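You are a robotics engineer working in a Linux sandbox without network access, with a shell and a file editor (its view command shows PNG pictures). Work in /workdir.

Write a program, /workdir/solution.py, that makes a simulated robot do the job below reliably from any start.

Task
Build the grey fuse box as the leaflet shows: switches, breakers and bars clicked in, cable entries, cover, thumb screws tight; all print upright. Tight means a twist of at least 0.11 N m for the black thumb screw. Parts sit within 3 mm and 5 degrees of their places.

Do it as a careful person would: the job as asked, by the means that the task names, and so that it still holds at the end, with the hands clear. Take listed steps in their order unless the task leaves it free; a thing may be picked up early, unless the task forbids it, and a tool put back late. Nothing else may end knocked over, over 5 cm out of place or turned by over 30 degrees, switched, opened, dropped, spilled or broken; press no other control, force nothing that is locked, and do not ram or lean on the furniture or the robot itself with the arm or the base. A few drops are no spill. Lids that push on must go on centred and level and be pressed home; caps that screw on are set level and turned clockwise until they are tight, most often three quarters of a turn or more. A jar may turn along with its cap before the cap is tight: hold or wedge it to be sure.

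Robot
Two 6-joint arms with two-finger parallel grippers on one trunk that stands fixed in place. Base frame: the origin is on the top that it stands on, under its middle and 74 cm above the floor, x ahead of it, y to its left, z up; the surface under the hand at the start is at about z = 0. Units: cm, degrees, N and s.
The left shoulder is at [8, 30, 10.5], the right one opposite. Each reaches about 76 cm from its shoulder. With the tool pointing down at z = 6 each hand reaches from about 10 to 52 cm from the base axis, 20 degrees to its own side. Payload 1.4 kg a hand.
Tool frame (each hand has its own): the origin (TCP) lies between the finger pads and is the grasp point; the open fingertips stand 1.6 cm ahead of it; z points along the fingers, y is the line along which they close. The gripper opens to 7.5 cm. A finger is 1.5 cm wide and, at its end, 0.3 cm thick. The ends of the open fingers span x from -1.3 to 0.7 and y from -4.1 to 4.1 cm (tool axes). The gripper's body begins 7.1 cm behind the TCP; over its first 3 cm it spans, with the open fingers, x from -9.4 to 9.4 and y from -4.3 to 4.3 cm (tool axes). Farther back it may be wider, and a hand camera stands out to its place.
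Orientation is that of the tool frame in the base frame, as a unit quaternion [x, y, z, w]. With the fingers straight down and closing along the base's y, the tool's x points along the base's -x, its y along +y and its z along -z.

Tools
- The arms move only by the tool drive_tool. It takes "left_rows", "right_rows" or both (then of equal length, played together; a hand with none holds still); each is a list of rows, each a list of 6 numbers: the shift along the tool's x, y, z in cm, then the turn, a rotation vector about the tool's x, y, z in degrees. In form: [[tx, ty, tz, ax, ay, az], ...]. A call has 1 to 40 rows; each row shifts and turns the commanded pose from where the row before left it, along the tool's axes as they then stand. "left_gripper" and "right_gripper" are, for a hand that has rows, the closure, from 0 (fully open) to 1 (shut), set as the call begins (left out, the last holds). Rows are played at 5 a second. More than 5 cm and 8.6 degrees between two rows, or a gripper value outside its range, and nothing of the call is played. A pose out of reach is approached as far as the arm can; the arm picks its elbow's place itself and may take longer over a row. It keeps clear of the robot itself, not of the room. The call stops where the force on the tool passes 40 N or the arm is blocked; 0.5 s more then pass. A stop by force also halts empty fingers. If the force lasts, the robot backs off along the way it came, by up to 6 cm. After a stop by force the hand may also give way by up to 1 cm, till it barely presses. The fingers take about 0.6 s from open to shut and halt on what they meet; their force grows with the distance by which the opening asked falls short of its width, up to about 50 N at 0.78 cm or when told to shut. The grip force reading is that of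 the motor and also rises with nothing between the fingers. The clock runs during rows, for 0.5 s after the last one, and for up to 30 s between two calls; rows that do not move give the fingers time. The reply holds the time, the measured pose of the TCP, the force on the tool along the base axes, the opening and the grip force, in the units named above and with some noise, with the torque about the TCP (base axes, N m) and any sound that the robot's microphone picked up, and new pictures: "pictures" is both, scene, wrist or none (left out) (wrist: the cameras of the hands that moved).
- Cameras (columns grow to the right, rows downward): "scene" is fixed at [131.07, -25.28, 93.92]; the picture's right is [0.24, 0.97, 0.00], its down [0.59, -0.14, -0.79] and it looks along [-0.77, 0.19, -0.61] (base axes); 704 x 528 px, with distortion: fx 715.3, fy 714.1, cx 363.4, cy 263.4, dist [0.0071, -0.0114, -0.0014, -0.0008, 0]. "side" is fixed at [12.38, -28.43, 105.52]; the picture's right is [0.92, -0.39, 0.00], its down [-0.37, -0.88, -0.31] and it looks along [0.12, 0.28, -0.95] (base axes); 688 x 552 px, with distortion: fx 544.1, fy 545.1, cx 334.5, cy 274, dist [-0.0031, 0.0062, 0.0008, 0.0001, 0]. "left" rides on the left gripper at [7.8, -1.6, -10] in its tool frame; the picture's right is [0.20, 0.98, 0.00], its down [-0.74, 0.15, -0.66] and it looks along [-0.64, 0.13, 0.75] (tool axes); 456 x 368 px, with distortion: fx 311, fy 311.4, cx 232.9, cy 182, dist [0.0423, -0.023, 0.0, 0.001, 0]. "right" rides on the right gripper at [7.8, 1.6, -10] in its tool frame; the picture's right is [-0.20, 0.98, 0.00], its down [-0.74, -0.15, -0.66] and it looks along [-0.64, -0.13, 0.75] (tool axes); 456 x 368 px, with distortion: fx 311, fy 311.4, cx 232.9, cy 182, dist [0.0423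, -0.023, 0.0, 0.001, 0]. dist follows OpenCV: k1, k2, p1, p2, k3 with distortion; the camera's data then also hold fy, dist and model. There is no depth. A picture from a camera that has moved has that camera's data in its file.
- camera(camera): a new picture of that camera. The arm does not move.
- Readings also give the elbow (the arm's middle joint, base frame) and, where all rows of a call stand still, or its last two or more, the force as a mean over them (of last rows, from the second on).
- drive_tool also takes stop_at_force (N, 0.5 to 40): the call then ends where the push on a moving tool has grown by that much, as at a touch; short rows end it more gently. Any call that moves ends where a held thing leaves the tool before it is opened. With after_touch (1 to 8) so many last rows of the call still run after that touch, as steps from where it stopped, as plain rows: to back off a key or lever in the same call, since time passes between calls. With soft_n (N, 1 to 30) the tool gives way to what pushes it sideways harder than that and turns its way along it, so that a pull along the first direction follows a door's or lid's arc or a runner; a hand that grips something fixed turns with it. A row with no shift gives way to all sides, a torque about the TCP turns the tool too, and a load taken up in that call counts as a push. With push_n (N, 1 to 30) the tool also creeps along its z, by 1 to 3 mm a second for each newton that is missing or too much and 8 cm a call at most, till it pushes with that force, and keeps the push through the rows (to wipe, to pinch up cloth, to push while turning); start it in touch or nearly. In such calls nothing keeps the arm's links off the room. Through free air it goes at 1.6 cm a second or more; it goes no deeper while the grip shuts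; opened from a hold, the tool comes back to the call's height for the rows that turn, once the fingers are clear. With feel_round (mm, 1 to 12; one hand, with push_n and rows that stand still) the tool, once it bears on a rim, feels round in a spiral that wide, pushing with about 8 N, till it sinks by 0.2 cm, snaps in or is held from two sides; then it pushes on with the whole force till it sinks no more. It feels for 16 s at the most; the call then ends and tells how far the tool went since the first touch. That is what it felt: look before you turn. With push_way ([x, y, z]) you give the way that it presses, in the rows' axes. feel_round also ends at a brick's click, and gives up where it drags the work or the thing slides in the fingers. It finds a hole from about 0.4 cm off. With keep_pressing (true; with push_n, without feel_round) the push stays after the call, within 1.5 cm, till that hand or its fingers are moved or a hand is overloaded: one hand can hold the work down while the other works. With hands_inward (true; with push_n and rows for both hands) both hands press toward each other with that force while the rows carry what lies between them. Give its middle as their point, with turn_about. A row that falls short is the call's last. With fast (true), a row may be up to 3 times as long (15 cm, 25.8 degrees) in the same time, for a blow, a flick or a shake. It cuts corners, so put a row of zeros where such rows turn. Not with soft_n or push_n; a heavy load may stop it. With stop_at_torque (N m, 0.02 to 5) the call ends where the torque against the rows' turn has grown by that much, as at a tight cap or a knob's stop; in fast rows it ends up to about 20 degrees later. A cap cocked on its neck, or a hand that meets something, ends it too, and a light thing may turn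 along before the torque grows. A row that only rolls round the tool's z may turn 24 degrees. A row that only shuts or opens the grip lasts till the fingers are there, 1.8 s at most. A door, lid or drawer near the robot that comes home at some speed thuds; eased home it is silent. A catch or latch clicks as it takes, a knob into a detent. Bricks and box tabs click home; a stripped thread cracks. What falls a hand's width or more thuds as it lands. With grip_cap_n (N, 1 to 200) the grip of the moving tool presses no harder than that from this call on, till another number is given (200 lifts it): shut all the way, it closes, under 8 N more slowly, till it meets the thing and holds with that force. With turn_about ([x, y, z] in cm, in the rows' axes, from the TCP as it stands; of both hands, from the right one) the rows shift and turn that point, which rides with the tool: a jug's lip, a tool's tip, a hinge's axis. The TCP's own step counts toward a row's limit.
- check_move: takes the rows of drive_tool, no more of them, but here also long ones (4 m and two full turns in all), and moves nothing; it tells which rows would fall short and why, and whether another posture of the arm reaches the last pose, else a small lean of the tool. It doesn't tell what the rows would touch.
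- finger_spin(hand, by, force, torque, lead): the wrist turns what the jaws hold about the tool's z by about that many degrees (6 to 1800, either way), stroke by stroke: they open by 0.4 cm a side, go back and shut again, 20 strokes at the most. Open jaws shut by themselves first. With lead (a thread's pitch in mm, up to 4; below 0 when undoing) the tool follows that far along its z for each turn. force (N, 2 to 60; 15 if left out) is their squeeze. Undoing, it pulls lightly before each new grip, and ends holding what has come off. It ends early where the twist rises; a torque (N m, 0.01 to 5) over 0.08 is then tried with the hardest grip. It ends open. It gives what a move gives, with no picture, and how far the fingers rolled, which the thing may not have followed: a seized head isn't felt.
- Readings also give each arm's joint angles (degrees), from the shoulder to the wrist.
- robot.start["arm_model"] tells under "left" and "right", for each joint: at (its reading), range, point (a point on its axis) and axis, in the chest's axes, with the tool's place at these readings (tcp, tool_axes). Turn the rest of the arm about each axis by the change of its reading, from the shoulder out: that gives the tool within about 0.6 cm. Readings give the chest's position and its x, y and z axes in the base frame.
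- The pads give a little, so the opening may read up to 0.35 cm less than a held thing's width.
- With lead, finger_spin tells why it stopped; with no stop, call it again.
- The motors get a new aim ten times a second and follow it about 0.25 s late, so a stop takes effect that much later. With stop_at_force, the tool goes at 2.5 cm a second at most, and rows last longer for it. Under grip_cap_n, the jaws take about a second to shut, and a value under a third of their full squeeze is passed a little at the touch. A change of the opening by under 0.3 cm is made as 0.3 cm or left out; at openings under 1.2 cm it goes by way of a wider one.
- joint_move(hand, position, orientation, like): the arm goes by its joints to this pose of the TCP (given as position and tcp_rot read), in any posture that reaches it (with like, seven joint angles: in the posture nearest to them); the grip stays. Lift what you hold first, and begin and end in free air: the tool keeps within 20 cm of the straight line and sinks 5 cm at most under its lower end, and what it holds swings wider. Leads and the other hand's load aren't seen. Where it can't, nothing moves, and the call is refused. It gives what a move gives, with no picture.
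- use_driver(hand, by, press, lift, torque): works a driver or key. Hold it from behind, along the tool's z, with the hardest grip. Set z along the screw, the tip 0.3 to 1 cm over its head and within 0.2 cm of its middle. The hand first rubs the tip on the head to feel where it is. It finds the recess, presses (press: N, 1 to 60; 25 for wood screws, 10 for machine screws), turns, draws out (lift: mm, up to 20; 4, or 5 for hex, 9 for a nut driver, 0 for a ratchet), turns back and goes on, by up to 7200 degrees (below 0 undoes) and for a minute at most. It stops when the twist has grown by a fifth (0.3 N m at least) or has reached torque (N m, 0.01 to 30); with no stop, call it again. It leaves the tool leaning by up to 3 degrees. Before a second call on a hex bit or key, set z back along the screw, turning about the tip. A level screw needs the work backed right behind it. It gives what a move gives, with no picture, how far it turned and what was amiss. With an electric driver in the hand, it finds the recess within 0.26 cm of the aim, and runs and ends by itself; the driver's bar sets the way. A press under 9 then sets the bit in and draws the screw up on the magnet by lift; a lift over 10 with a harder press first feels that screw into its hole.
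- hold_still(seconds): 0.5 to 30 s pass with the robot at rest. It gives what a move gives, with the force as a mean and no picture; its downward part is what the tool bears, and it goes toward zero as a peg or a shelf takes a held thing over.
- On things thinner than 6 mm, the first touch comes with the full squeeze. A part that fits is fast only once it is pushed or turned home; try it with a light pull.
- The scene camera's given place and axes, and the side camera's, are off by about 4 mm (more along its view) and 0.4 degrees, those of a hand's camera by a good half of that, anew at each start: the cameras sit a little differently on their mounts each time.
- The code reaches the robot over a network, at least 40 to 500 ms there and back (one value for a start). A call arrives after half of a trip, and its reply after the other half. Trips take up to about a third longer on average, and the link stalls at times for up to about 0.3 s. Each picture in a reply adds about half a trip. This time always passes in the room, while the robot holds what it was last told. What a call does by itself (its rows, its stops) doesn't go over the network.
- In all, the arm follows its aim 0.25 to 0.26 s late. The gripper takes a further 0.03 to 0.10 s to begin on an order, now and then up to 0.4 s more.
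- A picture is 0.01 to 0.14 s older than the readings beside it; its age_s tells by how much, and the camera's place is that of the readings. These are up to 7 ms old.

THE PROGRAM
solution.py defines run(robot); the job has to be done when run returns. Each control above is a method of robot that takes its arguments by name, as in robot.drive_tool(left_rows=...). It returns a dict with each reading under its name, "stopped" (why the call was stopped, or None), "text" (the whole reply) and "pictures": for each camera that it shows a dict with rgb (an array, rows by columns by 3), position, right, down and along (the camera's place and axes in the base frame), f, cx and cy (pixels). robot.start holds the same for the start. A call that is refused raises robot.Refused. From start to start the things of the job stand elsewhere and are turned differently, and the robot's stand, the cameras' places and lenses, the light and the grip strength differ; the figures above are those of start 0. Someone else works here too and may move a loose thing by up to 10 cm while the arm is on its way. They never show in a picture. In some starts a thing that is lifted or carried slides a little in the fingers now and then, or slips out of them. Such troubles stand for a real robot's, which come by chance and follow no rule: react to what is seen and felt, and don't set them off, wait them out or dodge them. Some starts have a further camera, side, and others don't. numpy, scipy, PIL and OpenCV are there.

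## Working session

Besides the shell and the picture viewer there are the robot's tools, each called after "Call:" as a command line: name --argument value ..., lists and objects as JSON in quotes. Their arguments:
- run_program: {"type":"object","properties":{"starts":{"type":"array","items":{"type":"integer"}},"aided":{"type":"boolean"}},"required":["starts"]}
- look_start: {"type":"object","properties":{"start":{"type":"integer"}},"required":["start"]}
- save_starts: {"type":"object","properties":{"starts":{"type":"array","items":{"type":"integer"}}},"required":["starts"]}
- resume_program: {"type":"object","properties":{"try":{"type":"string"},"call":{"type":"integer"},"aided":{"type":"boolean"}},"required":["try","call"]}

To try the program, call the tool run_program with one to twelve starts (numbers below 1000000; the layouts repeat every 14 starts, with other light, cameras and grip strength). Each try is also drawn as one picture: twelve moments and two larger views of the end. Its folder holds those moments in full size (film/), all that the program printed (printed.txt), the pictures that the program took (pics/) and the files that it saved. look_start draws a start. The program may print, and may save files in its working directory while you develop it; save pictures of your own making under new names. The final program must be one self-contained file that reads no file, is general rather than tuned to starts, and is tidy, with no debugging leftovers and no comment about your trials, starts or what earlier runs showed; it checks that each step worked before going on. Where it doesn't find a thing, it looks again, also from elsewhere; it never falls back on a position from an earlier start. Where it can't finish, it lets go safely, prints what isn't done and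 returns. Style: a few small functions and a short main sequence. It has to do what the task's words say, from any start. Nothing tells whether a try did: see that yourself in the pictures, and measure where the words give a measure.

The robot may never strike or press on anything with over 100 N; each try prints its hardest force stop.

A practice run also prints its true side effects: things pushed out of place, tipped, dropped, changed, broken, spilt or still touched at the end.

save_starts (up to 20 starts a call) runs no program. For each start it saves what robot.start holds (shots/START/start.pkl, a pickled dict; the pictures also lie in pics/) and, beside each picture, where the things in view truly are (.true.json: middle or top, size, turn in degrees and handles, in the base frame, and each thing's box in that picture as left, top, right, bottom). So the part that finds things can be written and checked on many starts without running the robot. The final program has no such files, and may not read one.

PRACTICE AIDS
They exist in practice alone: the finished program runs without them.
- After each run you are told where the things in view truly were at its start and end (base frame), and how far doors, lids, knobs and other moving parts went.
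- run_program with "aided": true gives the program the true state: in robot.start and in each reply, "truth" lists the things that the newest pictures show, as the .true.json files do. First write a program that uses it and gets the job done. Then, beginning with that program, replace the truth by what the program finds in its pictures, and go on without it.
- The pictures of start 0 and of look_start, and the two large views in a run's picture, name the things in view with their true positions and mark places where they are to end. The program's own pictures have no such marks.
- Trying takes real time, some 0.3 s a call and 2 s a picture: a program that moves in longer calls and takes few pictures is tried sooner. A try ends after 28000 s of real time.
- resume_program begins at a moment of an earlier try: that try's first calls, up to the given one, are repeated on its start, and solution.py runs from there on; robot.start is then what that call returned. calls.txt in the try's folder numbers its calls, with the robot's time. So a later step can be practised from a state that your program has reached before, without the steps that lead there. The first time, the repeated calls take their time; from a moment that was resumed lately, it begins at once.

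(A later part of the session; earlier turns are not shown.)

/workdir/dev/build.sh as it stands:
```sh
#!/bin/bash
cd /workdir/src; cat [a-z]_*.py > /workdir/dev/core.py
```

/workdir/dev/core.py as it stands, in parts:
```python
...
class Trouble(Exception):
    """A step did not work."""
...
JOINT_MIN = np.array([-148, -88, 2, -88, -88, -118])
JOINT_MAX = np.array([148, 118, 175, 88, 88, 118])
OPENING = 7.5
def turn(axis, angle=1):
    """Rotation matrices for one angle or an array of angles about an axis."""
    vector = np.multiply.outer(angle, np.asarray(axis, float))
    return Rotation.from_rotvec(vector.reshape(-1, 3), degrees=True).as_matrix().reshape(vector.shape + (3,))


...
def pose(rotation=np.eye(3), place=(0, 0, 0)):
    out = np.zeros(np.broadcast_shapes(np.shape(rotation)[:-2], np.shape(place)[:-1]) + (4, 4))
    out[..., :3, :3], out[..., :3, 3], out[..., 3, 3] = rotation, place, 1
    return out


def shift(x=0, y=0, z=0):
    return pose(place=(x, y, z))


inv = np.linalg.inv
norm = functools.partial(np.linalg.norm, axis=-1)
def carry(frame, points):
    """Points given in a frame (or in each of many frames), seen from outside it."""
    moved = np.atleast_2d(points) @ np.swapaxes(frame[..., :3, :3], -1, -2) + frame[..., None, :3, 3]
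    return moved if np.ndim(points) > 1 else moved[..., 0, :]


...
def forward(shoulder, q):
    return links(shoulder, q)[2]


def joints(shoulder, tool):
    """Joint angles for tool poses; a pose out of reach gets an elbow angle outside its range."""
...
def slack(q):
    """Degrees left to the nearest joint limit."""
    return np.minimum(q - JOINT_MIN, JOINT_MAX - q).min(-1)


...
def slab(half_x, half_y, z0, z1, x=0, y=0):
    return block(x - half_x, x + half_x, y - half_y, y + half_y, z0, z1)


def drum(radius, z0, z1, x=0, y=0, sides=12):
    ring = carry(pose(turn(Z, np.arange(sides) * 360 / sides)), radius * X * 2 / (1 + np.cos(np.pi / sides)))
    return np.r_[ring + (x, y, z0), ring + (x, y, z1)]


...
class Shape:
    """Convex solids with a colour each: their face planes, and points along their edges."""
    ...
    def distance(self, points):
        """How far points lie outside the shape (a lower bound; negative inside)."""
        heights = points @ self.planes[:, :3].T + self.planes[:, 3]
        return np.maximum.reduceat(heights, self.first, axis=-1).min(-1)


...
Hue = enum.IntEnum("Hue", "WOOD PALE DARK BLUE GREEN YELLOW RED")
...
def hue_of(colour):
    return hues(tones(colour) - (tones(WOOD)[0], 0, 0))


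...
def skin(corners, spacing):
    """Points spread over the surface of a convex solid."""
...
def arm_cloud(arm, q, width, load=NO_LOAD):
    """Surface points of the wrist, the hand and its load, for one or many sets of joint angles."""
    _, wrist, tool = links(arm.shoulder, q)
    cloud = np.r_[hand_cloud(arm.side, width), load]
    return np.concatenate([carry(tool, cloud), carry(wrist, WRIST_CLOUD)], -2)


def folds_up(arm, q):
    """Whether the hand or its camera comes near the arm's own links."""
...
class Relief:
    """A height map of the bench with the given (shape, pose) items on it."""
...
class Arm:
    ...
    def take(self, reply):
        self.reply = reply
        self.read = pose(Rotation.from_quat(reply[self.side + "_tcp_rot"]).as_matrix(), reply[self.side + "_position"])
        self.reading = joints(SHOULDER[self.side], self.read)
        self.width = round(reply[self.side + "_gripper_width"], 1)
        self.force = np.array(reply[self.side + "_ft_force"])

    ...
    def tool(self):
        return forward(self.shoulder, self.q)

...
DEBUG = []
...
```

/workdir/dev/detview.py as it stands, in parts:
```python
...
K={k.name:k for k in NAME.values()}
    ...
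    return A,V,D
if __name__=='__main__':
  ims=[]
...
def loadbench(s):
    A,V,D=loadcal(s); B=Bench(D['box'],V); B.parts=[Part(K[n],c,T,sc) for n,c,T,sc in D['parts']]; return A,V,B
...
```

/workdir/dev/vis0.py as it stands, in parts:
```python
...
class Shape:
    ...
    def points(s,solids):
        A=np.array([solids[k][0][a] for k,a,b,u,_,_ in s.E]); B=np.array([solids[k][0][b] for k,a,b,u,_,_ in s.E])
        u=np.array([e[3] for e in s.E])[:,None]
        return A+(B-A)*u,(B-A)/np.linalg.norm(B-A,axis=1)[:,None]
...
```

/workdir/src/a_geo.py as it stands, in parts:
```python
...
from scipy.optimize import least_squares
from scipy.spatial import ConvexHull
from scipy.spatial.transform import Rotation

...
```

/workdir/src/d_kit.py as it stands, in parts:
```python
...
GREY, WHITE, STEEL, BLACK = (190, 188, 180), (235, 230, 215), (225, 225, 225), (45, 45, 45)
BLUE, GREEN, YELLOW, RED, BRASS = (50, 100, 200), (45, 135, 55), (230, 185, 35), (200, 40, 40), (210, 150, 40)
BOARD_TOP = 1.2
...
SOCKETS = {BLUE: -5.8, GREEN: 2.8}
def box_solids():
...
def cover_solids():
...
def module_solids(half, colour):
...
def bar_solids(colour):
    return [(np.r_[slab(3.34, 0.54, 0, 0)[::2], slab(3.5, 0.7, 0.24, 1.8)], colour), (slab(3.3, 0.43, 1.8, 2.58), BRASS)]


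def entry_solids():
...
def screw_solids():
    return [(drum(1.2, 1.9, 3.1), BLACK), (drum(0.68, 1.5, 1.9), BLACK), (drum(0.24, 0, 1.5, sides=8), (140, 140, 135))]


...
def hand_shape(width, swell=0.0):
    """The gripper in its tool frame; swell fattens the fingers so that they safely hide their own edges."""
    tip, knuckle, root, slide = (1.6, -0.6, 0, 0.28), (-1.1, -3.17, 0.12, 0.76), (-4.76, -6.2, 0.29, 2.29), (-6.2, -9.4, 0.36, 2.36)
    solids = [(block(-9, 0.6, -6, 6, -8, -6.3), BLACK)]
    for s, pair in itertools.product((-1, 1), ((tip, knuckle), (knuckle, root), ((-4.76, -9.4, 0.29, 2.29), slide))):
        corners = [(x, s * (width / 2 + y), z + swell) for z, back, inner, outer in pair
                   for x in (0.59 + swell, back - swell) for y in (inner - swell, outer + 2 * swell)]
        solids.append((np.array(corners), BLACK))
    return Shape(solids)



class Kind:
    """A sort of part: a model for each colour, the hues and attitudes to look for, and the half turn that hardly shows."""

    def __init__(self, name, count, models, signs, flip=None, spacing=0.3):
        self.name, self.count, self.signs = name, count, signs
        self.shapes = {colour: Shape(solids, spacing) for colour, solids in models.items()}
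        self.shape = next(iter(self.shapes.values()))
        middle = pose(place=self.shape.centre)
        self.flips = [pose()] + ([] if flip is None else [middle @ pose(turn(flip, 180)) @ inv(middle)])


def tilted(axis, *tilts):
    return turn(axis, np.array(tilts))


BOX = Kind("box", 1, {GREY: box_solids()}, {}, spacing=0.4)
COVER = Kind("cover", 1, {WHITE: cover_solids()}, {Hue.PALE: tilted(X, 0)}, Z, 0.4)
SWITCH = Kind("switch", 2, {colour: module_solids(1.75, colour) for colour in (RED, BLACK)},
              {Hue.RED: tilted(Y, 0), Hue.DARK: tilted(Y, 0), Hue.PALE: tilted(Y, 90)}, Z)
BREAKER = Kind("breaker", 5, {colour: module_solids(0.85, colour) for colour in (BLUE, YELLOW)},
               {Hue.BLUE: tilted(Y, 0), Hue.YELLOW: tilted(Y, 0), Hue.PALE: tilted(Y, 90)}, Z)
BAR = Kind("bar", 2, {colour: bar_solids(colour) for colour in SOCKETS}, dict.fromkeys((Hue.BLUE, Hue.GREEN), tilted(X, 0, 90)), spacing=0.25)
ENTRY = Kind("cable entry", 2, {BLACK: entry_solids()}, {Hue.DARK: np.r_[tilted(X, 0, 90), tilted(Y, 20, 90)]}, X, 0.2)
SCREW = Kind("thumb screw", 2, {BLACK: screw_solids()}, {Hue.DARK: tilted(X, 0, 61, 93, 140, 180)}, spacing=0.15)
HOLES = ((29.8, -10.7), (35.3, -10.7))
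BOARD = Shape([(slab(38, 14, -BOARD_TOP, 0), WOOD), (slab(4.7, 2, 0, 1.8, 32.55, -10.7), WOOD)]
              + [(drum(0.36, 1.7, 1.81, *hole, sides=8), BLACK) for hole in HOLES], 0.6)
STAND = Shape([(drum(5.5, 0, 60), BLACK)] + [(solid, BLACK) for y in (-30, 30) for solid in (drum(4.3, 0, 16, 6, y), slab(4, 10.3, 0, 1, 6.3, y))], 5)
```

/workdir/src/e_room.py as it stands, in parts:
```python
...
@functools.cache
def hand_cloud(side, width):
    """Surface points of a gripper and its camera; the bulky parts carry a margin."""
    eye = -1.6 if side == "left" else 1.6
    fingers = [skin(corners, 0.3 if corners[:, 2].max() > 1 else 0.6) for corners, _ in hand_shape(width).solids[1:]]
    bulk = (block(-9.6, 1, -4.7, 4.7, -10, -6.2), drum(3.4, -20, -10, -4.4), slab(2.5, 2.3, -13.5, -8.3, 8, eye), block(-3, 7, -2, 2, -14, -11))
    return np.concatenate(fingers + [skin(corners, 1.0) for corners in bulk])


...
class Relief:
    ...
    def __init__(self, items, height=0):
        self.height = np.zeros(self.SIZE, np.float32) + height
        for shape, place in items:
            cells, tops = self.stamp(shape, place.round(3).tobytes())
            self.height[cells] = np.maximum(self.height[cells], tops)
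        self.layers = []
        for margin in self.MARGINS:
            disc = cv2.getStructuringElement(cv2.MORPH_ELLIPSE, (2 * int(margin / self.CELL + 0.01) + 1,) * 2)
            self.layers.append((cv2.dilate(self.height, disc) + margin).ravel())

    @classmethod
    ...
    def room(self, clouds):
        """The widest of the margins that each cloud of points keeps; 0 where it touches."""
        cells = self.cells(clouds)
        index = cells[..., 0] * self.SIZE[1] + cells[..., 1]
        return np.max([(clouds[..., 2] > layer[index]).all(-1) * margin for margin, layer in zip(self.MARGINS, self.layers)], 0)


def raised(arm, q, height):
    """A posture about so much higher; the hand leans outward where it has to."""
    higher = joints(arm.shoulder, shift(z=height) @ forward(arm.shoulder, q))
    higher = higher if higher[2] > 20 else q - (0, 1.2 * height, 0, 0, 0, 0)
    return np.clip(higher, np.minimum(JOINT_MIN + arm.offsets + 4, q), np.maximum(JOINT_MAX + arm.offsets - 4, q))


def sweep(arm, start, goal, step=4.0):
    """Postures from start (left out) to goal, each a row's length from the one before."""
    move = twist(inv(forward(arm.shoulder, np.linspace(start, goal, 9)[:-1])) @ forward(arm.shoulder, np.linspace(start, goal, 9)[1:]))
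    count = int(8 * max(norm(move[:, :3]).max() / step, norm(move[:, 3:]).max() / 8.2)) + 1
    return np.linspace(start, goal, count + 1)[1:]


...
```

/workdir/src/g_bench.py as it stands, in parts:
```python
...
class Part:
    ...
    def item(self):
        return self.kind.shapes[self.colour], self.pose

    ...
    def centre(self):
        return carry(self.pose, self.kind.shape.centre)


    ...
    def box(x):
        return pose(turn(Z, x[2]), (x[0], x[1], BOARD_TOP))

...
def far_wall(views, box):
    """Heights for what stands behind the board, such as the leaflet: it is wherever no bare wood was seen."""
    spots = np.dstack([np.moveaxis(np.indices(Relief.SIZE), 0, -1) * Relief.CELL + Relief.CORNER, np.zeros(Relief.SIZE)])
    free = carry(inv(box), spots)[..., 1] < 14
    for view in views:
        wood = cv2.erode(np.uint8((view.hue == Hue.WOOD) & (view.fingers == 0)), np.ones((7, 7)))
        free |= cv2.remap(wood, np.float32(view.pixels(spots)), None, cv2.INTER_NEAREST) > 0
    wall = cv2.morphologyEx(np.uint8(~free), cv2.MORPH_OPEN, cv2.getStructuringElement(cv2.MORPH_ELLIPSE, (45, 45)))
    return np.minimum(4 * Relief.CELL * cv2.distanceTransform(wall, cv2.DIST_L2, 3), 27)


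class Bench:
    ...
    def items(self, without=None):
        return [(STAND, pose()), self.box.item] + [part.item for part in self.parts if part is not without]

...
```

View /workdir/v/m.png

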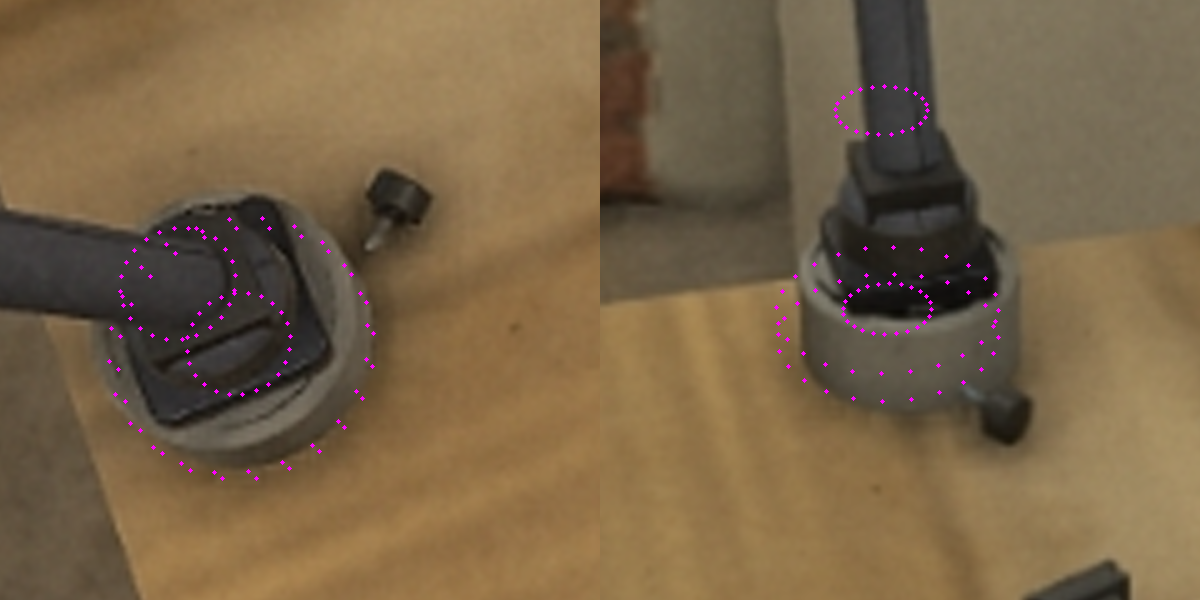

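```bash
cd /workdir; python3 - <<'E'
import re
s=open('src/d_kit.py').read()
i=s.index('class Kind:')
s=s[:i].rstrip()+'''


def tilted(axis, *tilts):
    return turn(axis, np.array(tilts))


class Kind:
    """A sort of part.

    models: its solids in each colour; signs: the hues and attitudes to look for; flip: the axis of a half turn that hardly shows;
    twins: how many turns about z leave it the same; faces: closing axis and extent of what the fingers may pinch;
    rests: attitudes to put it down in; way_in: the point from which it is lowered into its seat."""

    def __init__(self, name, count, models, signs=(), flip=None, twins=1, faces=(), rests=(), way_in=4.5 * Z, spacing=0.3):
        self.name, self.count, self.signs, self.faces, self.rests, self.way_in = name, count, signs, faces, rests, way_in
        self.shapes = {colour: Shape(solids, spacing) for colour, solids in models.items()}
        self.shape = next(iter(self.shapes.values()))
        middle = pose(place=self.shape.centre)
        self.flips = [pose()] + ([] if flip is None else [middle @ pose(turn(flip, 180)) @ inv(middle)])
        self.twins = pose(turn(Z, np.arange(twins) * 360 / twins))


def module_kind(name, count, half, colours):
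    signs = {Hue.PALE: tilted(Y, 90)} | {hue_of(colour).item(): tilted(Y, 0) for colour in colours}
    return Kind(name, count, {colour: module_solids(half, colour) for colour in colours}, signs, flip=Z,
                faces=[(1, slab(half, 2.26, 5.1, 6.95))], rests=tilted(Y, 0, 90, -90), way_in=(1, 0, 3.8))


BOX = Kind("box", 1, {GREY: box_solids()}, spacing=0.4)
COVER = Kind("cover", 1, {WHITE: cover_solids()}, {Hue.PALE: tilted(X, 0)}, flip=Z,
             faces=[(1, slab(1.5, 0.5, 2.7, 4.25, 0, -4.6))], rests=tilted(X, 0), spacing=0.4)
SWITCH = module_kind("switch", 2, 1.75, (RED, BLACK))
BREAKER = module_kind("breaker", 5, 0.85, (BLUE, YELLOW))
BAR = Kind("bar", 2, {colour: bar_solids(colour) for colour in SOCKETS}, dict.fromkeys((Hue.BLUE, Hue.GREEN), tilted(X, 0, 90)), twins=2,
           faces=[(0, slab(3.5, 0.7, 0.24, 1.8)), (1, slab(1.5, 0.7, 0.6, 1.8)), (1, slab(1.5, 0.43, 1.8, 2.58)), (2, slab(1.5, 0.43, 0, 2.58))],
           rests=tilted(X, 0, 90, -90), way_in=2 * Z, spacing=0.25)
ENTRY = Kind("cable entry", 2, {BLACK: entry_solids()}, {Hue.DARK: np.r_[tilted(X, 0, 90), tilted(Y, 20, 90)]}, flip=X, twins=2,
             faces=[(0, slab(2.2, 0.7, 0, 2.8)), (1, slab(1.5, 0.7, 1, 2.8)), (2, slab(1.5, 0.7, 0, 2.8))],
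             rests=tilted(X, 0, 90, -90), way_in=3.5 * Z, spacing=0.2)
SCREW = Kind("thumb screw", 2, {BLACK: screw_solids()}, {Hue.DARK: tilted(X, 0, 61, 93, 140, 180)}, twins=12,
             faces=[(0, slab(1.2, 0.4, 1.9, 3.1))], rests=tilted(X, 93), way_in=2.5 * Z, spacing=0.15)
'''+s[s.index('HOLES ='):]
s=s.replace("STAND = Shape([(drum(5.5, 0, 60), BLACK)] + [(solid, BLACK) for y in (-30, 30) for solid in (drum(4.3, 0, 16, 6, y), slab(4, 10.3, 0, 1, 6.3, y))], 5)",
"""STAND = Shape([(drum(radius, 0, height), BLACK) for radius, height in ((5.2, 5), (4.2, 11), (2.5, 60))]
              + [(solid, BLACK) for y in (-30, 30) for solid in (drum(4.3, 0, 16, 6, y), slab(4, 10.3, 0, 1, 6.3, y))], 5)""")
s=s.replace("    return Shape(solids)\n\n\n\n","    return Shape(solids)\n\n\n")
open('src/d_kit.py','w').write(s)
s=open('src/g_bench.py').read()
s=s.replace("    free = carry(inv(box), spots)[..., 1] < 14\n","    free = (carry(inv(box), spots)[..., 1] < 14) | (np.abs(spots[..., 1]) > 38)\n")
open('src/g_bench.py','w').write(s)
E
cat > src/h_plan.py <<'E'

# ---------------------------------------------------------------- planning grips

PAD = np.array([(x, 0, z) for z in np.arange(1.5, -0.6, -0.2) for x in np.arange(0.5, -1.3, -0.2) if x > z - 2.2])
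BACK_OFF = 4.5


@functools.cache
def grips(kind):
    """The ways to pinch a part: tool poses in its frame, their widths, and how poor a hold each is."""
    found = []
    for axis, face in kind.faces:
        middle, size, flat = face.mean(0), np.ptp(face, axis=0), np.arange(3) != axis
        fingers = np.concatenate([skin(corners, 0.3) for corners, _ in hand_shape(size[axis] + 0.1).solids[1:]])
        fingers = fingers[fingers[:, 2] > -3]
        for spin, roll in itertools.product(range(0, 360, 10), (0, 180)):
            square = pose(np.roll(np.eye(3), axis - 1, 0) @ turn(Y, spin) @ turn(Z, roll), middle)
            for aside, back in itertools.product((-0.3, 0.1, 0.5), (0.2, 0.6, 1, 1.4)):
                frame = square @ shift(aside, 0, -back)
                pad = (carry(frame, PAD) - middle)[:, flat]
                pad = pad[(np.abs(pad) < size[flat] / 2).all(1)]
                if len(pad) >= 12 and frame[2, 2] < 0.9 and kind.shape.distance(carry(frame, fingers)).min() > 0:
                    found.append((frame, size[axis], 25 / len(pad) + 0.5 * norm(pad.mean(0))))
    return tuple(map(np.array, zip(*found)))


def resting(kind, attitudes, spots):
    """Poses in which a part stands on the ground with its middle over the spots."""
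    corners = carry(pose(attitudes), kind.shape.corners - kind.shape.centre)
    return pose(attitudes, spots - corners[..., 2].min(-1)[..., None] * Z) @ pose(place=-kind.shape.centre)


def parks(bench, relief, kind):
    """Poses in which a part can be put down on level, free ground."""
    x, y = np.indices(Relief.SIZE) * Relief.CELL + Relief.CORNER[:, None, None]
    free = (relief.height < bench.ground.height + 0.1) & (x > 11) & (x < 52) & (np.abs(y - bench.box.pose[1, 3]) < 37)
    space = Relief.CELL * sum(cv2.distanceTransform(np.uint8(free & (np.abs(relief.height - level) < 0.1)), cv2.DIST_L2, 5) for level in (0, BOARD_TOP))
    attitudes = (turn(Z, np.arange(0, 360, 30 if len(kind.twins) != 2 else 20))[:, None] @ kind.rests).reshape(-1, 3, 3)
    attitudes = attitudes[:len(attitudes) // 2] if len(kind.twins) == 2 else attitudes
    places, unused = [], np.minimum(space, kind.shape.radius + 2) - norm(np.dstack([x - 30, y])) / 50
    while unused.max() > 2:
        cell = np.unravel_index(unused.argmax(), Relief.SIZE)
        unused[norm(np.dstack([x - x[cell], y - y[cell]])) < 7] = 0
        poses = resting(kind, attitudes, np.array([x[cell], y[cell], relief.height[cell]]))
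        cells = Relief.cells(carry(poses, kind.shape.points[::3]))
        places += list(poses[space[cells[..., 0], cells[..., 1]].min(1) > 1])
    return places


def reach_costs(arm, place, frames, lift):
    """How awkward each grip on a part is for an arm; infinite if it cannot take it, back off, or lift."""
    tools = place @ frames
    tilt, cost = np.degrees(np.arccos(np.clip(-tools[:, 2, 2], -1, 1))), np.full(len(tools), np.inf)
    near = np.flatnonzero((tilt < 66) & (np.abs(tools[:, 2, 1]) < 0.45))
    tools = tools[near]
    q = joints(arm.shoulder, np.array([tools, tools @ shift(z=-BACK_OFF), pose(place=lift) @ tools]))
    spare = slack(q - arm.offsets).min(0) * ~folds_up(arm, q[0]) - 3
    cost[near] = np.where(spare > 0, 3 / (np.abs(spare) + 1) + (tilt[near] / 45) ** 2 + 3 * np.abs(tools[:, 2, 1]), np.inf)
    return cost


def finger_room(arm, relief, tools, width):
    """The play that the open and the shut hand have on their way to each of some poses, and the best opening for each."""
    def room(opening, backs):
        return np.min([relief.room(arm_cloud(arm, joints(arm.shoulder, tools @ shift(z=-back)), opening)) for back in backs], 0)

    openings = np.minimum(width + np.array([0.5, 1.2, 2.2]), OPENING).round(1)
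    plays = np.array([np.minimum(room(opening, (0, 2, BACK_OFF)), (opening - width) / 2) + opening / 1e3 for opening in openings])
    return np.minimum(plays.max(0).round(1), room(round(width - 0.2, 1), (0,))), openings[plays.argmax(0)]


def plan(bench, arms, part, seats, holder=None):
    """The first move of the cheapest chain of grips that takes a part to a seat, by way of places to put it down."""
    kind, relief = part.kind, bench.relief(part)
    frames, widths, holds = grips(kind)
    starts = part.pose @ kind.twins
    if holder:
        arms, starts = [holder], [part.pose]
        frames, widths, holds = np.r_[frames, [inv(part.pose) @ holder.tool]], np.r_[widths, holder.width + 0.2], np.r_[holds, 0]
    places = [*starts, *seats, *parks(bench, relief, kind)]
    seated = (np.arange(len(places)) >= len(starts)) & (np.arange(len(places)) < len(starts) + len(seats))
    costs = np.float32([[reach_costs(arm, place, frames, place[:3, :3] @ kind.way_in if seat else 3 * Z) + holds for arm in arms]
                        for place, seat in zip(places, seated)])
    costs[seated] *= 2
    costs += 0.7
    checked = set()
    while True:
        remaining = np.where(seated, 0, np.inf)
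        for _ in range(4):
            onward = (costs + np.float32(remaining)[:, None, None]).min(0)
            remaining = np.where(seated, 0, (costs + onward).min((1, 2)) + 2)
        chain, at = [], remaining[:len(starts)].argmin()
        if remaining[at] == np.inf:
            raise Trouble(f"no way to take the {kind.name} to its place")
        while not seated[at]:
            side, grip = np.unravel_index((costs[at] + onward).argmin(), onward.shape)
            chain.append((at, side, grip))
            at = (costs[:, side, grip] + remaining).argmin()
            chain.append((at, side, grip))
        fresh = {link[:2] for link in chain} - checked
        if not fresh:
            return chain, places, costs, remaining
        for at, side in fresh:
            for width in np.unique(widths):
                open_ = np.flatnonzero((costs[at, side] < np.inf) & (widths == width))
                if len(open_):
                    play, _ = finger_room(arms[side], relief, places[at] @ frames[open_], width)
                    costs[at, side, open_] += np.where(play > 0, 0.3 / (play + 1e-3) - 0.7, np.inf)
        checked |= fresh
E
bash dev/build.sh
cat > dev/pl.py <<'E'
from detview import *
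for k in K.values():
    t=time.time(); g=grips(k) if k.faces else [[]]; print(k.name,len(g[0]),round(time.time()-t,1))
for s in map(int,sys.argv[1:]):
    A,V,B=loadbench(s)
    seats={SWITCH:(-2.7,0,.7),BREAKER:(3.6,0,.7),BAR:(2.8,6.7,.4),ENTRY:(4,-9.35,.8),COVER:(0,0,3.6),SCREW:(9.5,7,4.8)}
    done=0
    for p in sorted(B.parts,key=lambda p:list(seats).index(p.kind)):
        if p.kind is BREAKER and (done:=done+1)>1: B.parts.remove(p); continue
        t=time.time()
        try:
            ch,P,C,R=plan(B,A,p,B.box.pose@pose(place=seats[p.kind])@p.kind.twins)
            fr,w,h=grips(p.kind)
            print(s,p.kind.name,p.centre.round(1),'n',len(P),'%.1fs'%(time.time()-t),' | '.join('%s w%.1f (%.0f,%.0f t%.0f) tilt%.0f c%.1f'%(A[a].side[0],w[g],*carry(P[i],p.kind.shape.centre)[:2],np.degrees(np.arccos(P[i][2,2].clip(-1,1))),np.degrees(np.arccos(-(P[i]@fr[g])[2,2].clip(-1,1))),C[i,a,g]) for i,a,g in ch))
        except Trouble as e: print(s,p.kind.name,p.centre,e,'%.1fs'%(time.time()-t))
        B.parts.remove(p)
E
dev/py dev/pl.py 112
```

```text
box 0 0.0
cover 140 0.5
switch 194 0.4
breaker 226 0.3
bar 2402 0.5
cable entry 2352 1.9
thumb screw 744 0.2
112 switch [41.6 23.7  4.8] n 144 0.6s l w4.5 (42,24 t1) tilt9 c1.1 | l w4.5 (36,3 t0) tilt10 c1.9
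112 switch [51.91 19.3   2.58] no way to take the switch to its place 0.3s
112 breaker [28.5 35.   5. ] n 186 0.5s l w4.5 (29,35 t2) tilt19 c1.6 | l w4.5 (36,-4 t0) tilt20 c2.0
112 bar [40.6 36.4  2.1] n 413 61.0s l w7.0 (41,36 t90) tilt40 c3.0 | l w7.0 (44,29 t0) tilt50 c3.8 | l w1.4 (44,29 t0) tilt10 c1.6 | l w1.4 (43,-3 t0) tilt10 c3.9
112 bar [19.7 12.8  0.7] n 444 166.4s l w2.6 (20,13 t90) tilt10 c2.4 | l w2.6 (31,34 t90) tilt10 c2.4 | l w7.0 (31,34 t90) tilt40 c4.2 | l w7.0 (44,29 t0) tilt50 c3.8 | l w1.4 (44,29 t0) tilt10 c1.6 | l w1.4 (43,-3 t0) tilt10 c3.9
112 cable entry [23.3  1.7  2.6] n 567 2.8s l w1.4 (23,2 t0) tilt10 c1.1 | l w1.4 (27,-4 t0) tilt10 c1.8
112 cable entry [ 15.43 -37.09   2.22] no way to take the cable entry to its place 4.8s
112 cover [ 39.5 -26.3   2.9] n 4 0.5s r w1.0 (39,-26 t1) tilt20 c1.5 | r w1.0 (36,-0 t0) tilt20 c2.7
112 thumb screw [6.9 1.8 1.3] n 406 1.8s l w2.4 (7,2 t93) tilt33 c2.6 | l w2.4 (43,-9 t0) tilt60 c6.3
112 thumb screw [ 18.76 -18.21   1.41] no way to take the thumb screw to its place 69.4s
```

```bash
cd /workdir; python3 - <<'E'
s=open('src/a_geo.py').read()
s=s.replace("from scipy.spatial import ConvexHull\n","from scipy.sparse import coo_matrix, csgraph\nfrom scipy.spatial import ConvexHull\n")
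open('src/a_geo.py','w').write(s)
s=open('src/d_kit.py').read()
s=s.replace("""    return Kind(name, count, {colour: module_solids(half, colour) for colour in colours}, signs, flip=Z,
                faces=[(1, slab(half, 2.26, 5.1, 6.95))], rests=tilted(Y, 0, 90, -90), way_in=(1, 0, 3.8))""",
"""    faces = [(1, slab(half, 2.26, 5.1, 6.95)), (2, slab(half, 1.1, 0.7, 6.96, 0, 0.6))] + [(2, slab(half, 0.9, 0, 5.11, 0, y)) for y in (-3.3, 3.3)]
    return Kind(name, count, {colour: module_solids(half, colour) for colour in colours}, signs, flip=Z,
                faces=faces, rests=tilted(Y, 0, 90, -90), way_in=(1, 0, 3.8))""")
open('src/d_kit.py','w').write(s)
s=open('src/e_room.py').read()
s=s.replace('''def hand_cloud(side, width):''','''def hand_cloud(side, width, spacing=1.0):''')
s=s.replace("skin(corners, 0.3 if corners[:, 2].max() > 1 else 0.6)","skin(corners, spacing * (0.3 if corners[:, 2].max() > 1 else 0.6))")
s=s.replace("[skin(corners, 1.0) for corners in bulk]","[skin(corners, spacing) for corners in bulk]")
s=s.replace('''        self.layers = []
        for margin in self.MARGINS:
            disc = cv2.getStructuringElement(cv2.MORPH_ELLIPSE, (2 * int(margin / self.CELL + 0.01) + 1,) * 2)
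            self.layers.append((cv2.dilate(self.height, disc) + margin).ravel())
''','''        discs = [cv2.getStructuringElement(cv2.MORPH_ELLIPSE, (2 * int(margin / self.CELL + 0.01) + 1,) * 2) for margin in self.MARGINS]
        self.layers = np.array([cv2.dilate(self.height, disc).ravel() + np.float32(margin) for margin, disc in zip(self.MARGINS, discs)])
''')
s=s.replace('''        return np.max([(clouds[..., 2] > layer[index]).all(-1) * margin for margin, layer in zip(self.MARGINS, self.layers)], 0)''',
'''        return np.r_[0, self.MARGINS][(self.layers.take(index, 1) < np.float32(clouds[..., 2])).all(-1).sum(0)]''')
open('src/e_room.py','w').write(s)
s=open('src/h_plan.py').read()
s=s.replace("itertools.product((-0.3, 0.1, 0.5), (0.2, 0.6, 1, 1.4))","itertools.product((-0.3, 0.1, 0.5), (0.2, 0.7, 1.2))")
s=s.replace("frame[2, 2] < 0.9 and ","")
s=s[:s.index("def reach_costs")]+'''def holds(arm, relief, place, frames, widths, lift):
    """The grips that an arm could take on a part in some place, how awkward each is, and a first idea of the play it has."""
    tools = place @ frames
    chosen = np.flatnonzero((tools[:, 2, 2] < -0.4) & (np.abs(tools[:, 2, 1]) < 0.45))
    tools = tools[chosen]
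    q = joints(arm.shoulder, np.array([tools, tools @ shift(z=-BACK_OFF), pose(place=lift) @ tools]))
    spare = slack(q - arm.offsets).min(0) * ~folds_up(arm, q[0]) - 3
    chosen, tools, spare = chosen[spare > 0], tools[spare > 0], spare[spare > 0]
    play = np.zeros(len(chosen))
    for width in np.unique(widths[chosen]):
        play[widths[chosen] == width] = relief.room(carry(tools[widths[chosen] == width], hand_cloud(arm.side, round(width + 0.5, 1), 9)))
    cost = 3 / (spare + 1) + 3 * (1 + tools[:, 2, 2]) + 3 * np.abs(tools[:, 2, 1])
    return chosen[play > 0], cost[play > 0], np.minimum(play[play > 0], 0.4)


def finger_room(arm, relief, tool, width):
    """The play that the hand has on its way to a grip and in it, and the opening that gives the most."""
    q = joints(arm.shoulder, np.array([tool @ shift(z=-back) for back in (0, 2, BACK_OFF)]))
    openings = np.minimum(width + np.array([0.5, 1.2, 2.2]), OPENING).round(1)
    play, opening = max((min(relief.room(arm_cloud(arm, q, opening)).min(), (opening - width) / 2), opening) for opening in openings)
    return min(play, relief.room(arm_cloud(arm, q[0], round(width - 0.2, 1)))), opening


def plan(bench, arms, part, seats, holder=None):
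    """The cheapest chain of grips that takes a part to a seat, by way of places to put it down.

    Places and grips are the nodes of a graph. Its links are checked closely only once they lie on the best path."""
    kind, relief = part.kind, bench.relief(part)
    frames, widths, poorness = grips(kind)
    starts = list(part.pose @ kind.twins)
    if holder:
        starts = []
        frames, widths, poorness = np.r_[frames, [inv(part.pose) @ holder.tool]], np.r_[widths, holder.width + 0.2], np.r_[poorness, 1]
    places, links = [*seats, *starts, *parks(bench, relief, kind)], []
    for (at, place), (side, arm) in itertools.product(enumerate(places), enumerate(arms)):
        chosen, cost, play = holds(arm, relief, place, frames, widths, place[:3, :3] @ kind.way_in if at < len(seats) else 3 * Z)
        links.append([at + 0 * chosen, len(places) + side * len(frames) + chosen, cost + poorness[chosen], play])
    at, node, cost, play = map(np.concatenate, zip(*links))
    sources = [len(places) + (arms.index(holder) + 1) * len(frames) - 1] if holder else len(seats) + np.arange(len(starts))
    checked = {}
    while True:
        weights = 1 + (cost + 0.3 / (play + 1e-9)) * np.where(at < len(seats), 2, 1)
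        graph = coo_matrix((weights, (at, node)), (len(places) + len(arms) * len(frames),) * 2)
        total, onward, _ = csgraph.dijkstra(graph, False, range(len(seats)), True, limit=1e3, min_only=True)
        path = [min(sources, key=total.__getitem__)]
        if total[path[0]] == np.inf:
            raise Trouble(f"no way to take the {kind.name} to its place")
        while path[-1] >= len(seats):
            path.append(onward[path[-1]])
        chain = [np.flatnonzero((at == min(ends)) & (node == max(ends)))[0] for ends in zip(path, path[1:])]
        if checked.keys() >= set(chain):
            DEBUG.append((len(places), len(at), len(checked), total[path[0]]))
            return [checked[link] for link in chain]
        for link in set(chain) - checked.keys():
            side, grip = divmod(node[link] - len(places), len(frames))
            play[link], opening = finger_room(arms[side], relief, places[at[link]] @ frames[grip], widths[grip])
            checked[link] = SimpleNamespace(arm=arms[side], place=places[at[link]], grip=frames[grip], width=widths[grip], opening=opening,
                                            seat=at[link] < len(seats), play=play[link])
'''
open('src/h_plan.py','w').write(s)
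E
bash dev/build.sh
cat > dev/pl.py <<'E'
from detview import *
for k in K.values():
    t=time.time(); g=grips(k) if k.faces else [[]]; print(k.name,len(g[0]),round(time.time()-t,1),end='; ')
print(len(hand_cloud('left',3.)),len(hand_cloud('left',3.,9)))
def desc(ch,kind): return ' | '.join('%s w%.1f (%.0f,%.0f t%.0f) tilt%.0f p%.1f'%(m.arm.side[0],m.width,*carry(m.place,kind.shape.centre)[:2],np.degrees(np.arccos(m.place[2,2].clip(-1,1))),np.degrees(np.arccos(-(m.place@m.grip)[2,2].clip(-1,1))),m.play) for m in ch)
if __name__=='__main__':
  for s in map(int,sys.argv[1:]):
    A,V,B=loadbench(s)
    seats={SWITCH:(-2.7,0,.7),BREAKER:(3.6,0,.7),BAR:(2.8,6.7,.4),ENTRY:(4,-9.35,.8),COVER:(0,0,3.6),SCREW:(9.5,7,4.8)}
    done=0
    for p in sorted(B.parts,key=lambda p:list(seats).index(p.kind)):
        if p.kind is BREAKER and (done:=done+1)>1: B.parts.remove(p); continue
        t=time.time()
        try:
            ch=plan(B,A,p,B.box.pose@pose(place=seats[p.kind])@p.kind.twins)
            print(s,p.kind.name[-6:],'%d/%d/%d c%.0f'%DEBUG[-1],'%.1fs'%(time.time()-t),desc(ch,p.kind))
        except Trouble as e: print(s,p.kind.name,p.centre,e,'%.1fs'%(time.time()-t))
        B.parts.remove(p)
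E
dev/py dev/pl.py 112
```

```text
box 0 0.0; cover 82 0.5; switch 460 1.8; breaker 580 1.0; bar 1954 0.5; cable entry 1944 1.8; thumb screw 648 0.2; 2374 146
112 switch 144/6395/2 c6 0.7s l w4.5 (42,24 t1) tilt9 p1.1 | l w4.5 (36,3 t0) tilt10 p1.1
112 switch [51.91 19.3   2.58] no way to take the switch to its place 0.5s
112 reaker 186/6640/2 c6 0.6s l w4.5 (29,35 t2) tilt19 p1.1 | l w4.5 (36,-4 t0) tilt20 p1.1
112 bar 413/24042/4 c17 2.4s l w7.0 (41,36 t90) tilt40 p0.2 | l w7.0 (44,29 t0) tilt50 p0.2 | l w1.4 (44,29 t0) tilt10 p0.6 | l w1.4 (43,-3 t0) tilt10 p0.2
112 bar 444/26185/6 c29 2.4s r w2.6 (20,13 t90) tilt10 p0.2 | r w2.6 (26,-22 t90) tilt10 p0.2 | l w7.0 (26,-22 t90) tilt50 p0.1 | l w7.0 (31,34 t0) tilt40 p0.1 | l w1.4 (31,34 t0) tilt10 p0.6 | l w1.4 (43,-3 t0) tilt10 p0.2
112  entry 567/49700/2 c6 2.9s l w1.4 (23,2 t0) tilt10 p0.6 | l w1.4 (27,-4 t0) tilt10 p0.4
112 cable entry [ 15.43 -37.09   2.22] no way to take the cable entry to its place 2.7s
112 cover 4/107/2 c6 0.5s r w1.0 (39,-26 t1) tilt20 p1.1 | r w1.0 (36,-0 t0) tilt20 p1.1
112  screw 406/21550/2 c11 1.3s l w2.4 (7,2 t93) tilt33 p0.6 | l w2.4 (43,-9 t0) tilt60 p0.4
112 thumb screw [ 18.76 -18.21   1.41] no way to take the thumb screw to its place 1.3s
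```

```bash
cd /workdir; cat > dev/t.py <<'E'
from pl import *
A,V,B=loadbench(112)
for p in B.parts:
  if p.kind is SWITCH and p.centre[0]>50 or p.kind is ENTRY and p.centre[1]<-30:
    print(p.pose)
    fr,w,h=grips(p.kind); rel=B.relief(p)
    for a in A:
        T=p.pose@fr; ok=(T[:,2,2]<-.4)&(abs(T[:,2,1])<.45)
        q=joints(a.shoulder,T); qb=joints(a.shoulder,T@shift(z=-4.5)); qu=joints(a.shoulder,shift(z=3)@T)
        s=[slack(x-a.offsets)>3 for x in(q,qb,qu)]
        print(a.side,ok.sum(),[(ok&x).sum() for x in s],(ok&s[0]&s[1]&s[2]).sum(),(ok&s[0]&s[1]&s[2]&~folds_up(a,q)).sum(),len(holds(a,rel,p.pose,fr,w,3*Z)[0]))
        if a.side=='left' and p.kind is SWITCH:
          for i in np.flatnonzero(ok&(slack(q-a.offsets)>-15))[::6]: print(w[i].round(1),q[i].round(),T[i,:3,3].round(1),T[i,:3,2].round(2))
E
dev/py dev/t.py
```

```text
box 0 0.0; cover 82 0.5; switch 460 1.7; breaker 580 0.9; bar 1954 0.5; cable entry 1944 1.7; thumb screw 648 0.2; 2374 146
[[ 0.24 -0.42  0.88 48.59]
 [-0.01 -0.9  -0.43 20.92]
 [ 0.97  0.09 -0.22  3.4 ]
 [ 0.    0.    0.    1.  ]]
left 161 [np.int64(21), np.int64(0), np.int64(2)] 0 0 0
4.5 [-13.  57.  40.  76.   7.  11.] [54.1 18.3  2.8] [ 0.08 -0.14 -0.99]
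5.1 [-10.  61.  32.  95. -17. -74.] [52.5 22.7  3.7] [-0.08  0.32 -0.94]
5.1 [-18.  57.  41.  97.  14.  98.] [49.6 17.   3.3] [-0.31 -0.15 -0.94]
5.1 [-21.  54.  46.  93.   5.  95.] [49.5 16.9  3.3] [-0.24  0.01 -0.97]
5.1 [-25.  53.  50.  90.  -5.  91.] [49.5 16.9  3.4] [-0.16  0.17 -0.97]
5.1 [-29.  53.  52.  88. -14.  87.] [49.6 16.7  3.8] [-0.08  0.32 -0.94]
5.1 [-32.  53.  54.  88. -23.  84.] [49.5 16.4  4.3] [ 0.    0.46 -0.89]
5.1 [-26.  53.  48.  92. -34. -90.] [49.3 16.1  4.1] [ 0.09  0.59 -0.8 ]
5.1 [-37.  57.  58.  88. -41.  76.] [49.5 16.3  4.3] [ 0.17  0.7  -0.7 ]
5.1 [-39.  61.  60.  88. -50.  70.] [49.2 16.2  3.3] [ 0.24  0.79 -0.57]
5.1 [ -33.   56.   51.   95.  -52. -101.] [49.1 15.9  3.8] [ 0.24  0.79 -0.57]
5.1 [-40.  65.  57.  94. -58.  62.] [49.3 16.   4.1] [ 0.31  0.85 -0.42]
right 161 [np.int64(10), np.int64(13), np.int64(10)] 10 10 0
[[ -0.03  -0.58   0.81  14.29]
 [  0.06   0.81   0.58 -37.9 ]
 [ -1.     0.07   0.01   2.21]
 [  0.     0.     0.     1.  ]]
left 486 [np.int64(18), np.int64(18), np.int64(17)] 17 17 0
right 486 [np.int64(312), np.int64(237), np.int64(290)] 231 201 119
```

```bash
cd /workdir; python3 - <<'E'
s=open('src/e_room.py').read()
i=s.index("def raised"); j=s.index("def sweep")
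s=s[:i]+'''def posture(arm, tool):
    """Joint angles for a tool pose; where the wrist cannot bend so far, the hand leans outward about its tip."""
    axis = np.cross(tool[:3, 3] - arm.shoulder, Z)
    q = joints(arm.shoulder, pose(turn(axis / norm(axis), np.arange(0, 60, 1.5)) @ tool[:3, :3], tool[:3, 3]))
    spare = slack(q - arm.offsets)
    return np.clip(q[np.minimum(spare, 2).argmax()], JOINT_MIN + arm.offsets, JOINT_MAX + arm.offsets)


def raised(arm, q, height):
    return posture(arm, shift(z=height) @ forward(arm.shoulder, q))


'''+s[j:]
open('src/e_room.py','w').write(s)
s=open('src/h_plan.py').read()
s=s.replace("kind.shape.distance(carry(frame, fingers)).min() > 0:","kind.shape.distance(carry(frame, fingers)).min() > 0.1:").replace("hand_shape(size[axis] + 0.1)","hand_shape(size[axis] + 0.3)")
s=s[:s.index("def holds")]+'''def holds(arm, relief, tools, widths, lift):
    """Which of some tool poses an arm could take, how awkward each is, and a first idea of the play it has."""
    chosen = np.flatnonzero((tools[:, 2, 2] < -0.4) & (np.abs(tools[:, 2, 1]) < 0.45))
    tools = tools[chosen]
    q = joints(arm.shoulder, np.array([tools, tools @ shift(z=-1.5), pose(place=lift) @ tools]))
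    spare = slack(q - arm.offsets).min(0) * ~folds_up(arm, q[0]) - 2
    chosen, tools, spare = chosen[spare > 0], tools[spare > 0], spare[spare > 0]
    play = np.zeros(len(chosen))
    for width in np.unique(widths[chosen]):
        play[widths[chosen] == width] = relief.room(carry(tools[widths[chosen] == width], hand_cloud(arm.side, round(width + 0.5, 1), 9)))
    cost = 6 / (spare + 2) + 3 * (1 + tools[:, 2, 2]) + 3 * np.abs(tools[:, 2, 1])
    return chosen[play > 0], cost[play > 0], np.minimum(play[play > 0], 0.4)


def finger_room(arm, relief, item, tool, width):
    """The play that the hand has on its way to a grip and in it, and the opening that gives the most."""
    q = np.array([posture(arm, tool @ shift(z=-back)) for back in (0, 2, BACK_OFF)])

    def play(opening):
        clouds = arm_cloud(arm, q, opening)
        return min(relief.room(clouds).min(), 2 * item[0].distance(carry(inv(item[1]), clouds[0])).min(), (opening - width) / 2)

    best, opening = max((play(opening), opening) for opening in np.minimum(width + np.array([0.5, 1.2, 2.2]), OPENING).round(1))
    return max(0, min(best, relief.room(arm_cloud(arm, q[0], round(width - 0.2, 1))))), opening


def plan(bench, arms, part, seats, holder=None):
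    """The cheapest chain of grips that takes a part to a seat, by way of places to put it down.

    Places and grips are the nodes of a graph, whose links are checked closely only once they lie on the best path.
    The first grip may be askew: the part then rights itself between the closing fingers."""
    kind, relief = part.kind, bench.relief(part)
    frames, widths, poorness = grips(kind)
    starts = [(place, skew) for place in part.pose @ kind.twins for skew in range(-30, 31, 10) if not holder]
    if holder:
        frames, widths, poorness = np.r_[frames, [inv(part.pose) @ holder.tool]], np.r_[widths, holder.width + 0.2], np.r_[poorness, 1]
    places, links = [(seat, 0) for seat in seats] + starts + [(park, 0) for park in parks(bench, relief, kind)], []

    def tools(at, grip=slice(None)):
        return places[at][0] @ frames[grip] @ (pose(turn(X, places[at][1]), Z) @ shift(z=-1))

    for (at, (place, skew)), (side, arm) in itertools.product(enumerate(places), enumerate(arms)):
        chosen, cost, play = holds(arm, relief, tools(at), widths, place[:3, :3] @ kind.way_in if at < len(seats) else Z)
        links.append([at + 0 * chosen, len(places) + side * len(frames) + chosen, cost + poorness[chosen] + (skew / 8) ** 2, play])
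    at, node, cost, play = map(np.concatenate, zip(*links))
    sources = [len(places) + (arms.index(holder) + 1) * len(frames) - 1] if holder else len(seats) + np.arange(len(starts))
    checked = {}
    while True:
        weights = 1 + (cost + 0.3 / (play + 1e-9)) * np.where(at < len(seats), 2, 1)
        graph = coo_matrix((weights, (at, node)), (len(places) + len(arms) * len(frames),) * 2)
        total, onward, _ = csgraph.dijkstra(graph, False, range(len(seats)), True, limit=1e3, min_only=True)
        path = [min(sources, key=total.__getitem__)]
        if total[path[0]] == np.inf:
            raise Trouble(f"no way to take the {kind.name} to its place")
        while path[-1] >= len(seats):
            path.append(onward[path[-1]])
        chain = [np.flatnonzero((at == min(ends)) & (node == max(ends)))[0] for ends in zip(path, path[1:])]
        if checked.keys() >= set(chain):
            DEBUG.append((len(places), len(at), len(checked), total[path[0]]))
            return [checked[link] for link in chain]
        for link in set(chain) - checked.keys():
            side, grip = divmod(node[link] - len(places), len(frames))
            hold = checked[link] = SimpleNamespace(arm=arms[side], place=places[at[link]][0], tool=tools(at[link], grip), grip=frames[grip],
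                                                   width=widths[grip], seat=at[link] < len(seats), skew=places[at[link]][1])
            play[link], hold.opening = finger_room(hold.arm, relief, (kind.shape, hold.place), hold.tool, hold.width)
            hold.play = play[link]
'''
open('src/h_plan.py','w').write(s)
s=open('dev/pl.py').read()
s=s.replace("tilt%.0f p%.1f'","T%.0f%s p%.1f'").replace("np.arccos(-(m.place@m.grip)[2,2].clip(-1,1))),","np.arccos(-m.tool[2,2].clip(-1,1))),' SK%d'%m.skew if m.skew else '',").replace("if p.kind is BREAKER and (done:=done+1)>1:","if p.kind.name[-5:] not in os.environ.get('K',p.kind.name) or p.kind is BREAKER and (done:=done+1)>1:").replace("from detview import *","from detview import *\nimport os")
open('dev/pl.py','w').write(s)
E
bash dev/build.sh; K=switch dev/py dev/pl.py 112 114 115 116 119 120 121 122 123 124 125
```

```text
box 0 0.0; cover 60 0.4; switch 364 1.6; breaker 446 0.9; bar 1946 0.5; cable entry 1944 1.6; thumb screw 648 0.2; 2374 146
112 switch 150/5789/2 c6 0.7s l w4.5 (42,24 t1) T9 p0.8 | l w4.5 (36,3 t0) T10 p0.8
112 switch 156/5817/13 c19 0.7s l w5.1 (52,19 t103) T6 SK-10 p0.7 | l w5.1 (17,-7 t90) T0 p0.6 | l w4.5 (17,-7 t90) T40 p0.6 | l w4.5 (40,26 t0) T50 p0.9 | l w4.5 (40,26 t0) T10 p0.8 | l w4.5 (36,3 t0) T10 p0.8
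114 switch 159/7085/2 c7 0.5s l w4.5 (42,24 t1) T19 p0.6 | l w4.5 (36,3 t0) T20 p0.6
114 switch 202/8511/31 c18 0.6s l w5.1 (38,18 t90) T0 p0.6 | l w5.1 (41,19 t90) T0 p0.6 | l w4.5 (41,19 t90) T30 p0.4 | l w4.5 (29,-18 t0) T60 p0.4 | r w4.5 (29,-18 t0) T20 p0.6 | r w4.5 (36,3 t0) T20 p0.6
115 switch 64/1861/2 c6 0.3s l w4.5 (37,29 t1) T9 p0.8 | l w4.5 (31,8 t0) T10 p0.8
115 switch 100/3500/2 c6 0.3s l w4.5 (37,22 t1) T10 p0.8 | l w4.5 (31,8 t0) T10 p0.8
116 switch 147/6502/2 c7 0.4s l w4.5 (42,24 t1) T19 p0.6 | l w4.5 (36,3 t0) T20 p0.6
116 switch 189/7797/10 c15 0.5s r w4.5 (39,18 t91) T41 p0.2 | r w4.5 (17,-18 t0) T50 p0.4 | l w4.5 (17,-18 t0) T20 p0.6 | l w4.5 (36,3 t0) T20 p0.6
119 switch 130/5235/25 c17 0.5s l w5.1 (38,17 t90) T0 p0.6 | l w5.1 (41,19 t90) T0 p0.6 | l w4.5 (41,19 t90) T40 p0.6 | l w4.5 (41,19 t0) T50 p0.9 | l w4.5 (41,19 t0) T10 p0.8 | l w4.5 (36,3 t0) T10 p0.8
119 switch 136/5400/8 c17 0.4s l w4.5 (52,26 t94) T4 p0.4 | l w4.5 (17,20 t90) T0 p0.5 | l w4.5 (17,20 t90) T40 p0.2 | l w4.5 (36,3 t0) T50 p0.2
120 switch 140/6644/2 c7 0.4s l w4.5 (42,24 t1) T19 p0.6 | l w4.5 (36,3 t0) T20 p0.6
120 switch 178/7793/26 c17 0.5s l w4.5 (43,18 t90) T41 SK10 p0.2 | l w4.5 (17,-14 t0) T50 p0.9 | r w4.5 (17,-14 t0) T20 p0.6 | r w4.5 (36,3 t0) T20 p0.6
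121 switch 170/7554/48 c23 0.7s l w5.1 (51,17 t106) T7 SK20 p0.2 | l w5.1 (17,14 t90) T0 p0.6 | r w4.5 (17,14 t90) T40 p0.2 | r w4.5 (36,8 t0) T50 p0.3
121 switch 187/7965/10 c16 0.5s l w5.1 (51,28 t91) T8 p0.4 | l w5.1 (17,14 t90) T0 p0.6 | r w4.5 (17,14 t90) T40 p0.2 | r w4.5 (36,8 t0) T50 p0.3
122 switch 174/7600/2 c7 0.5s l w4.5 (42,24 t1) T19 p0.6 | l w4.5 (36,3 t0) T20 p0.6
122 switch 174/7417/21 c21 0.6s r w5.1 (52,3 t106) T40 p0.4 | r w5.1 (17,10 t90) T40 p0.6 | r w4.5 (17,10 t90) T40 p0.6 | r w4.5 (17,-10 t0) T50 p0.9 | r w4.5 (17,-10 t0) T20 p0.6 | r w4.5 (36,3 t0) T20 p0.6
123 switch 159/6335/2 c7 0.5s l w4.5 (42,24 t1) T19 p0.6 | l w4.5 (36,3 t0) T20 p0.6
123 switch 180/6923/19 c22 0.5s l w5.1 (52,17 t107) T19 SK10 p0.6 | l w5.1 (17,7 t90) T20 p0.4 | r w4.5 (17,7 t90) T30 p0.4 | r w4.5 (15,-14 t0) T60 p0.4 | r w4.5 (15,-14 t0) T20 p0.6 | r w4.5 (36,3 t0) T20 p0.6
124 switch 161/6253/2 c7 0.5s l w4.5 (42,17 t0) T20 p0.6 | l w4.5 (36,3 t0) T20 p0.6
124 switch 167/6441/37 c14 0.6s l w4.5 (51,34 t86) T46 p0.6 | l w4.5 (44,26 t0) T40 p1.1 | l w4.5 (44,26 t0) T20 p0.6 | l w4.5 (36,3 t0) T20 p0.6
125 switch 34/772/16 c14 0.4s l w4.5 (46,9 t81) T31 p0.2 | l w4.5 (21,-12 t0) T50 p0.4 | r w4.5 (21,-12 t0) T20 p0.6 | r w4.5 (31,8 t0) T20 p0.6
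125 switch 72/2279/22 c18 0.4s l w5.1 (34,27 t90) T0 p0.6 | l w5.1 (36,24 t90) T0 p0.6 | l w4.5 (36,24 t90) T40 p0.4 | l w4.5 (21,-12 t0) T50 p0.4 | r w4.5 (21,-12 t0) T20 p0.6 | r w4.5 (31,8 t0) T20 p0.6
```

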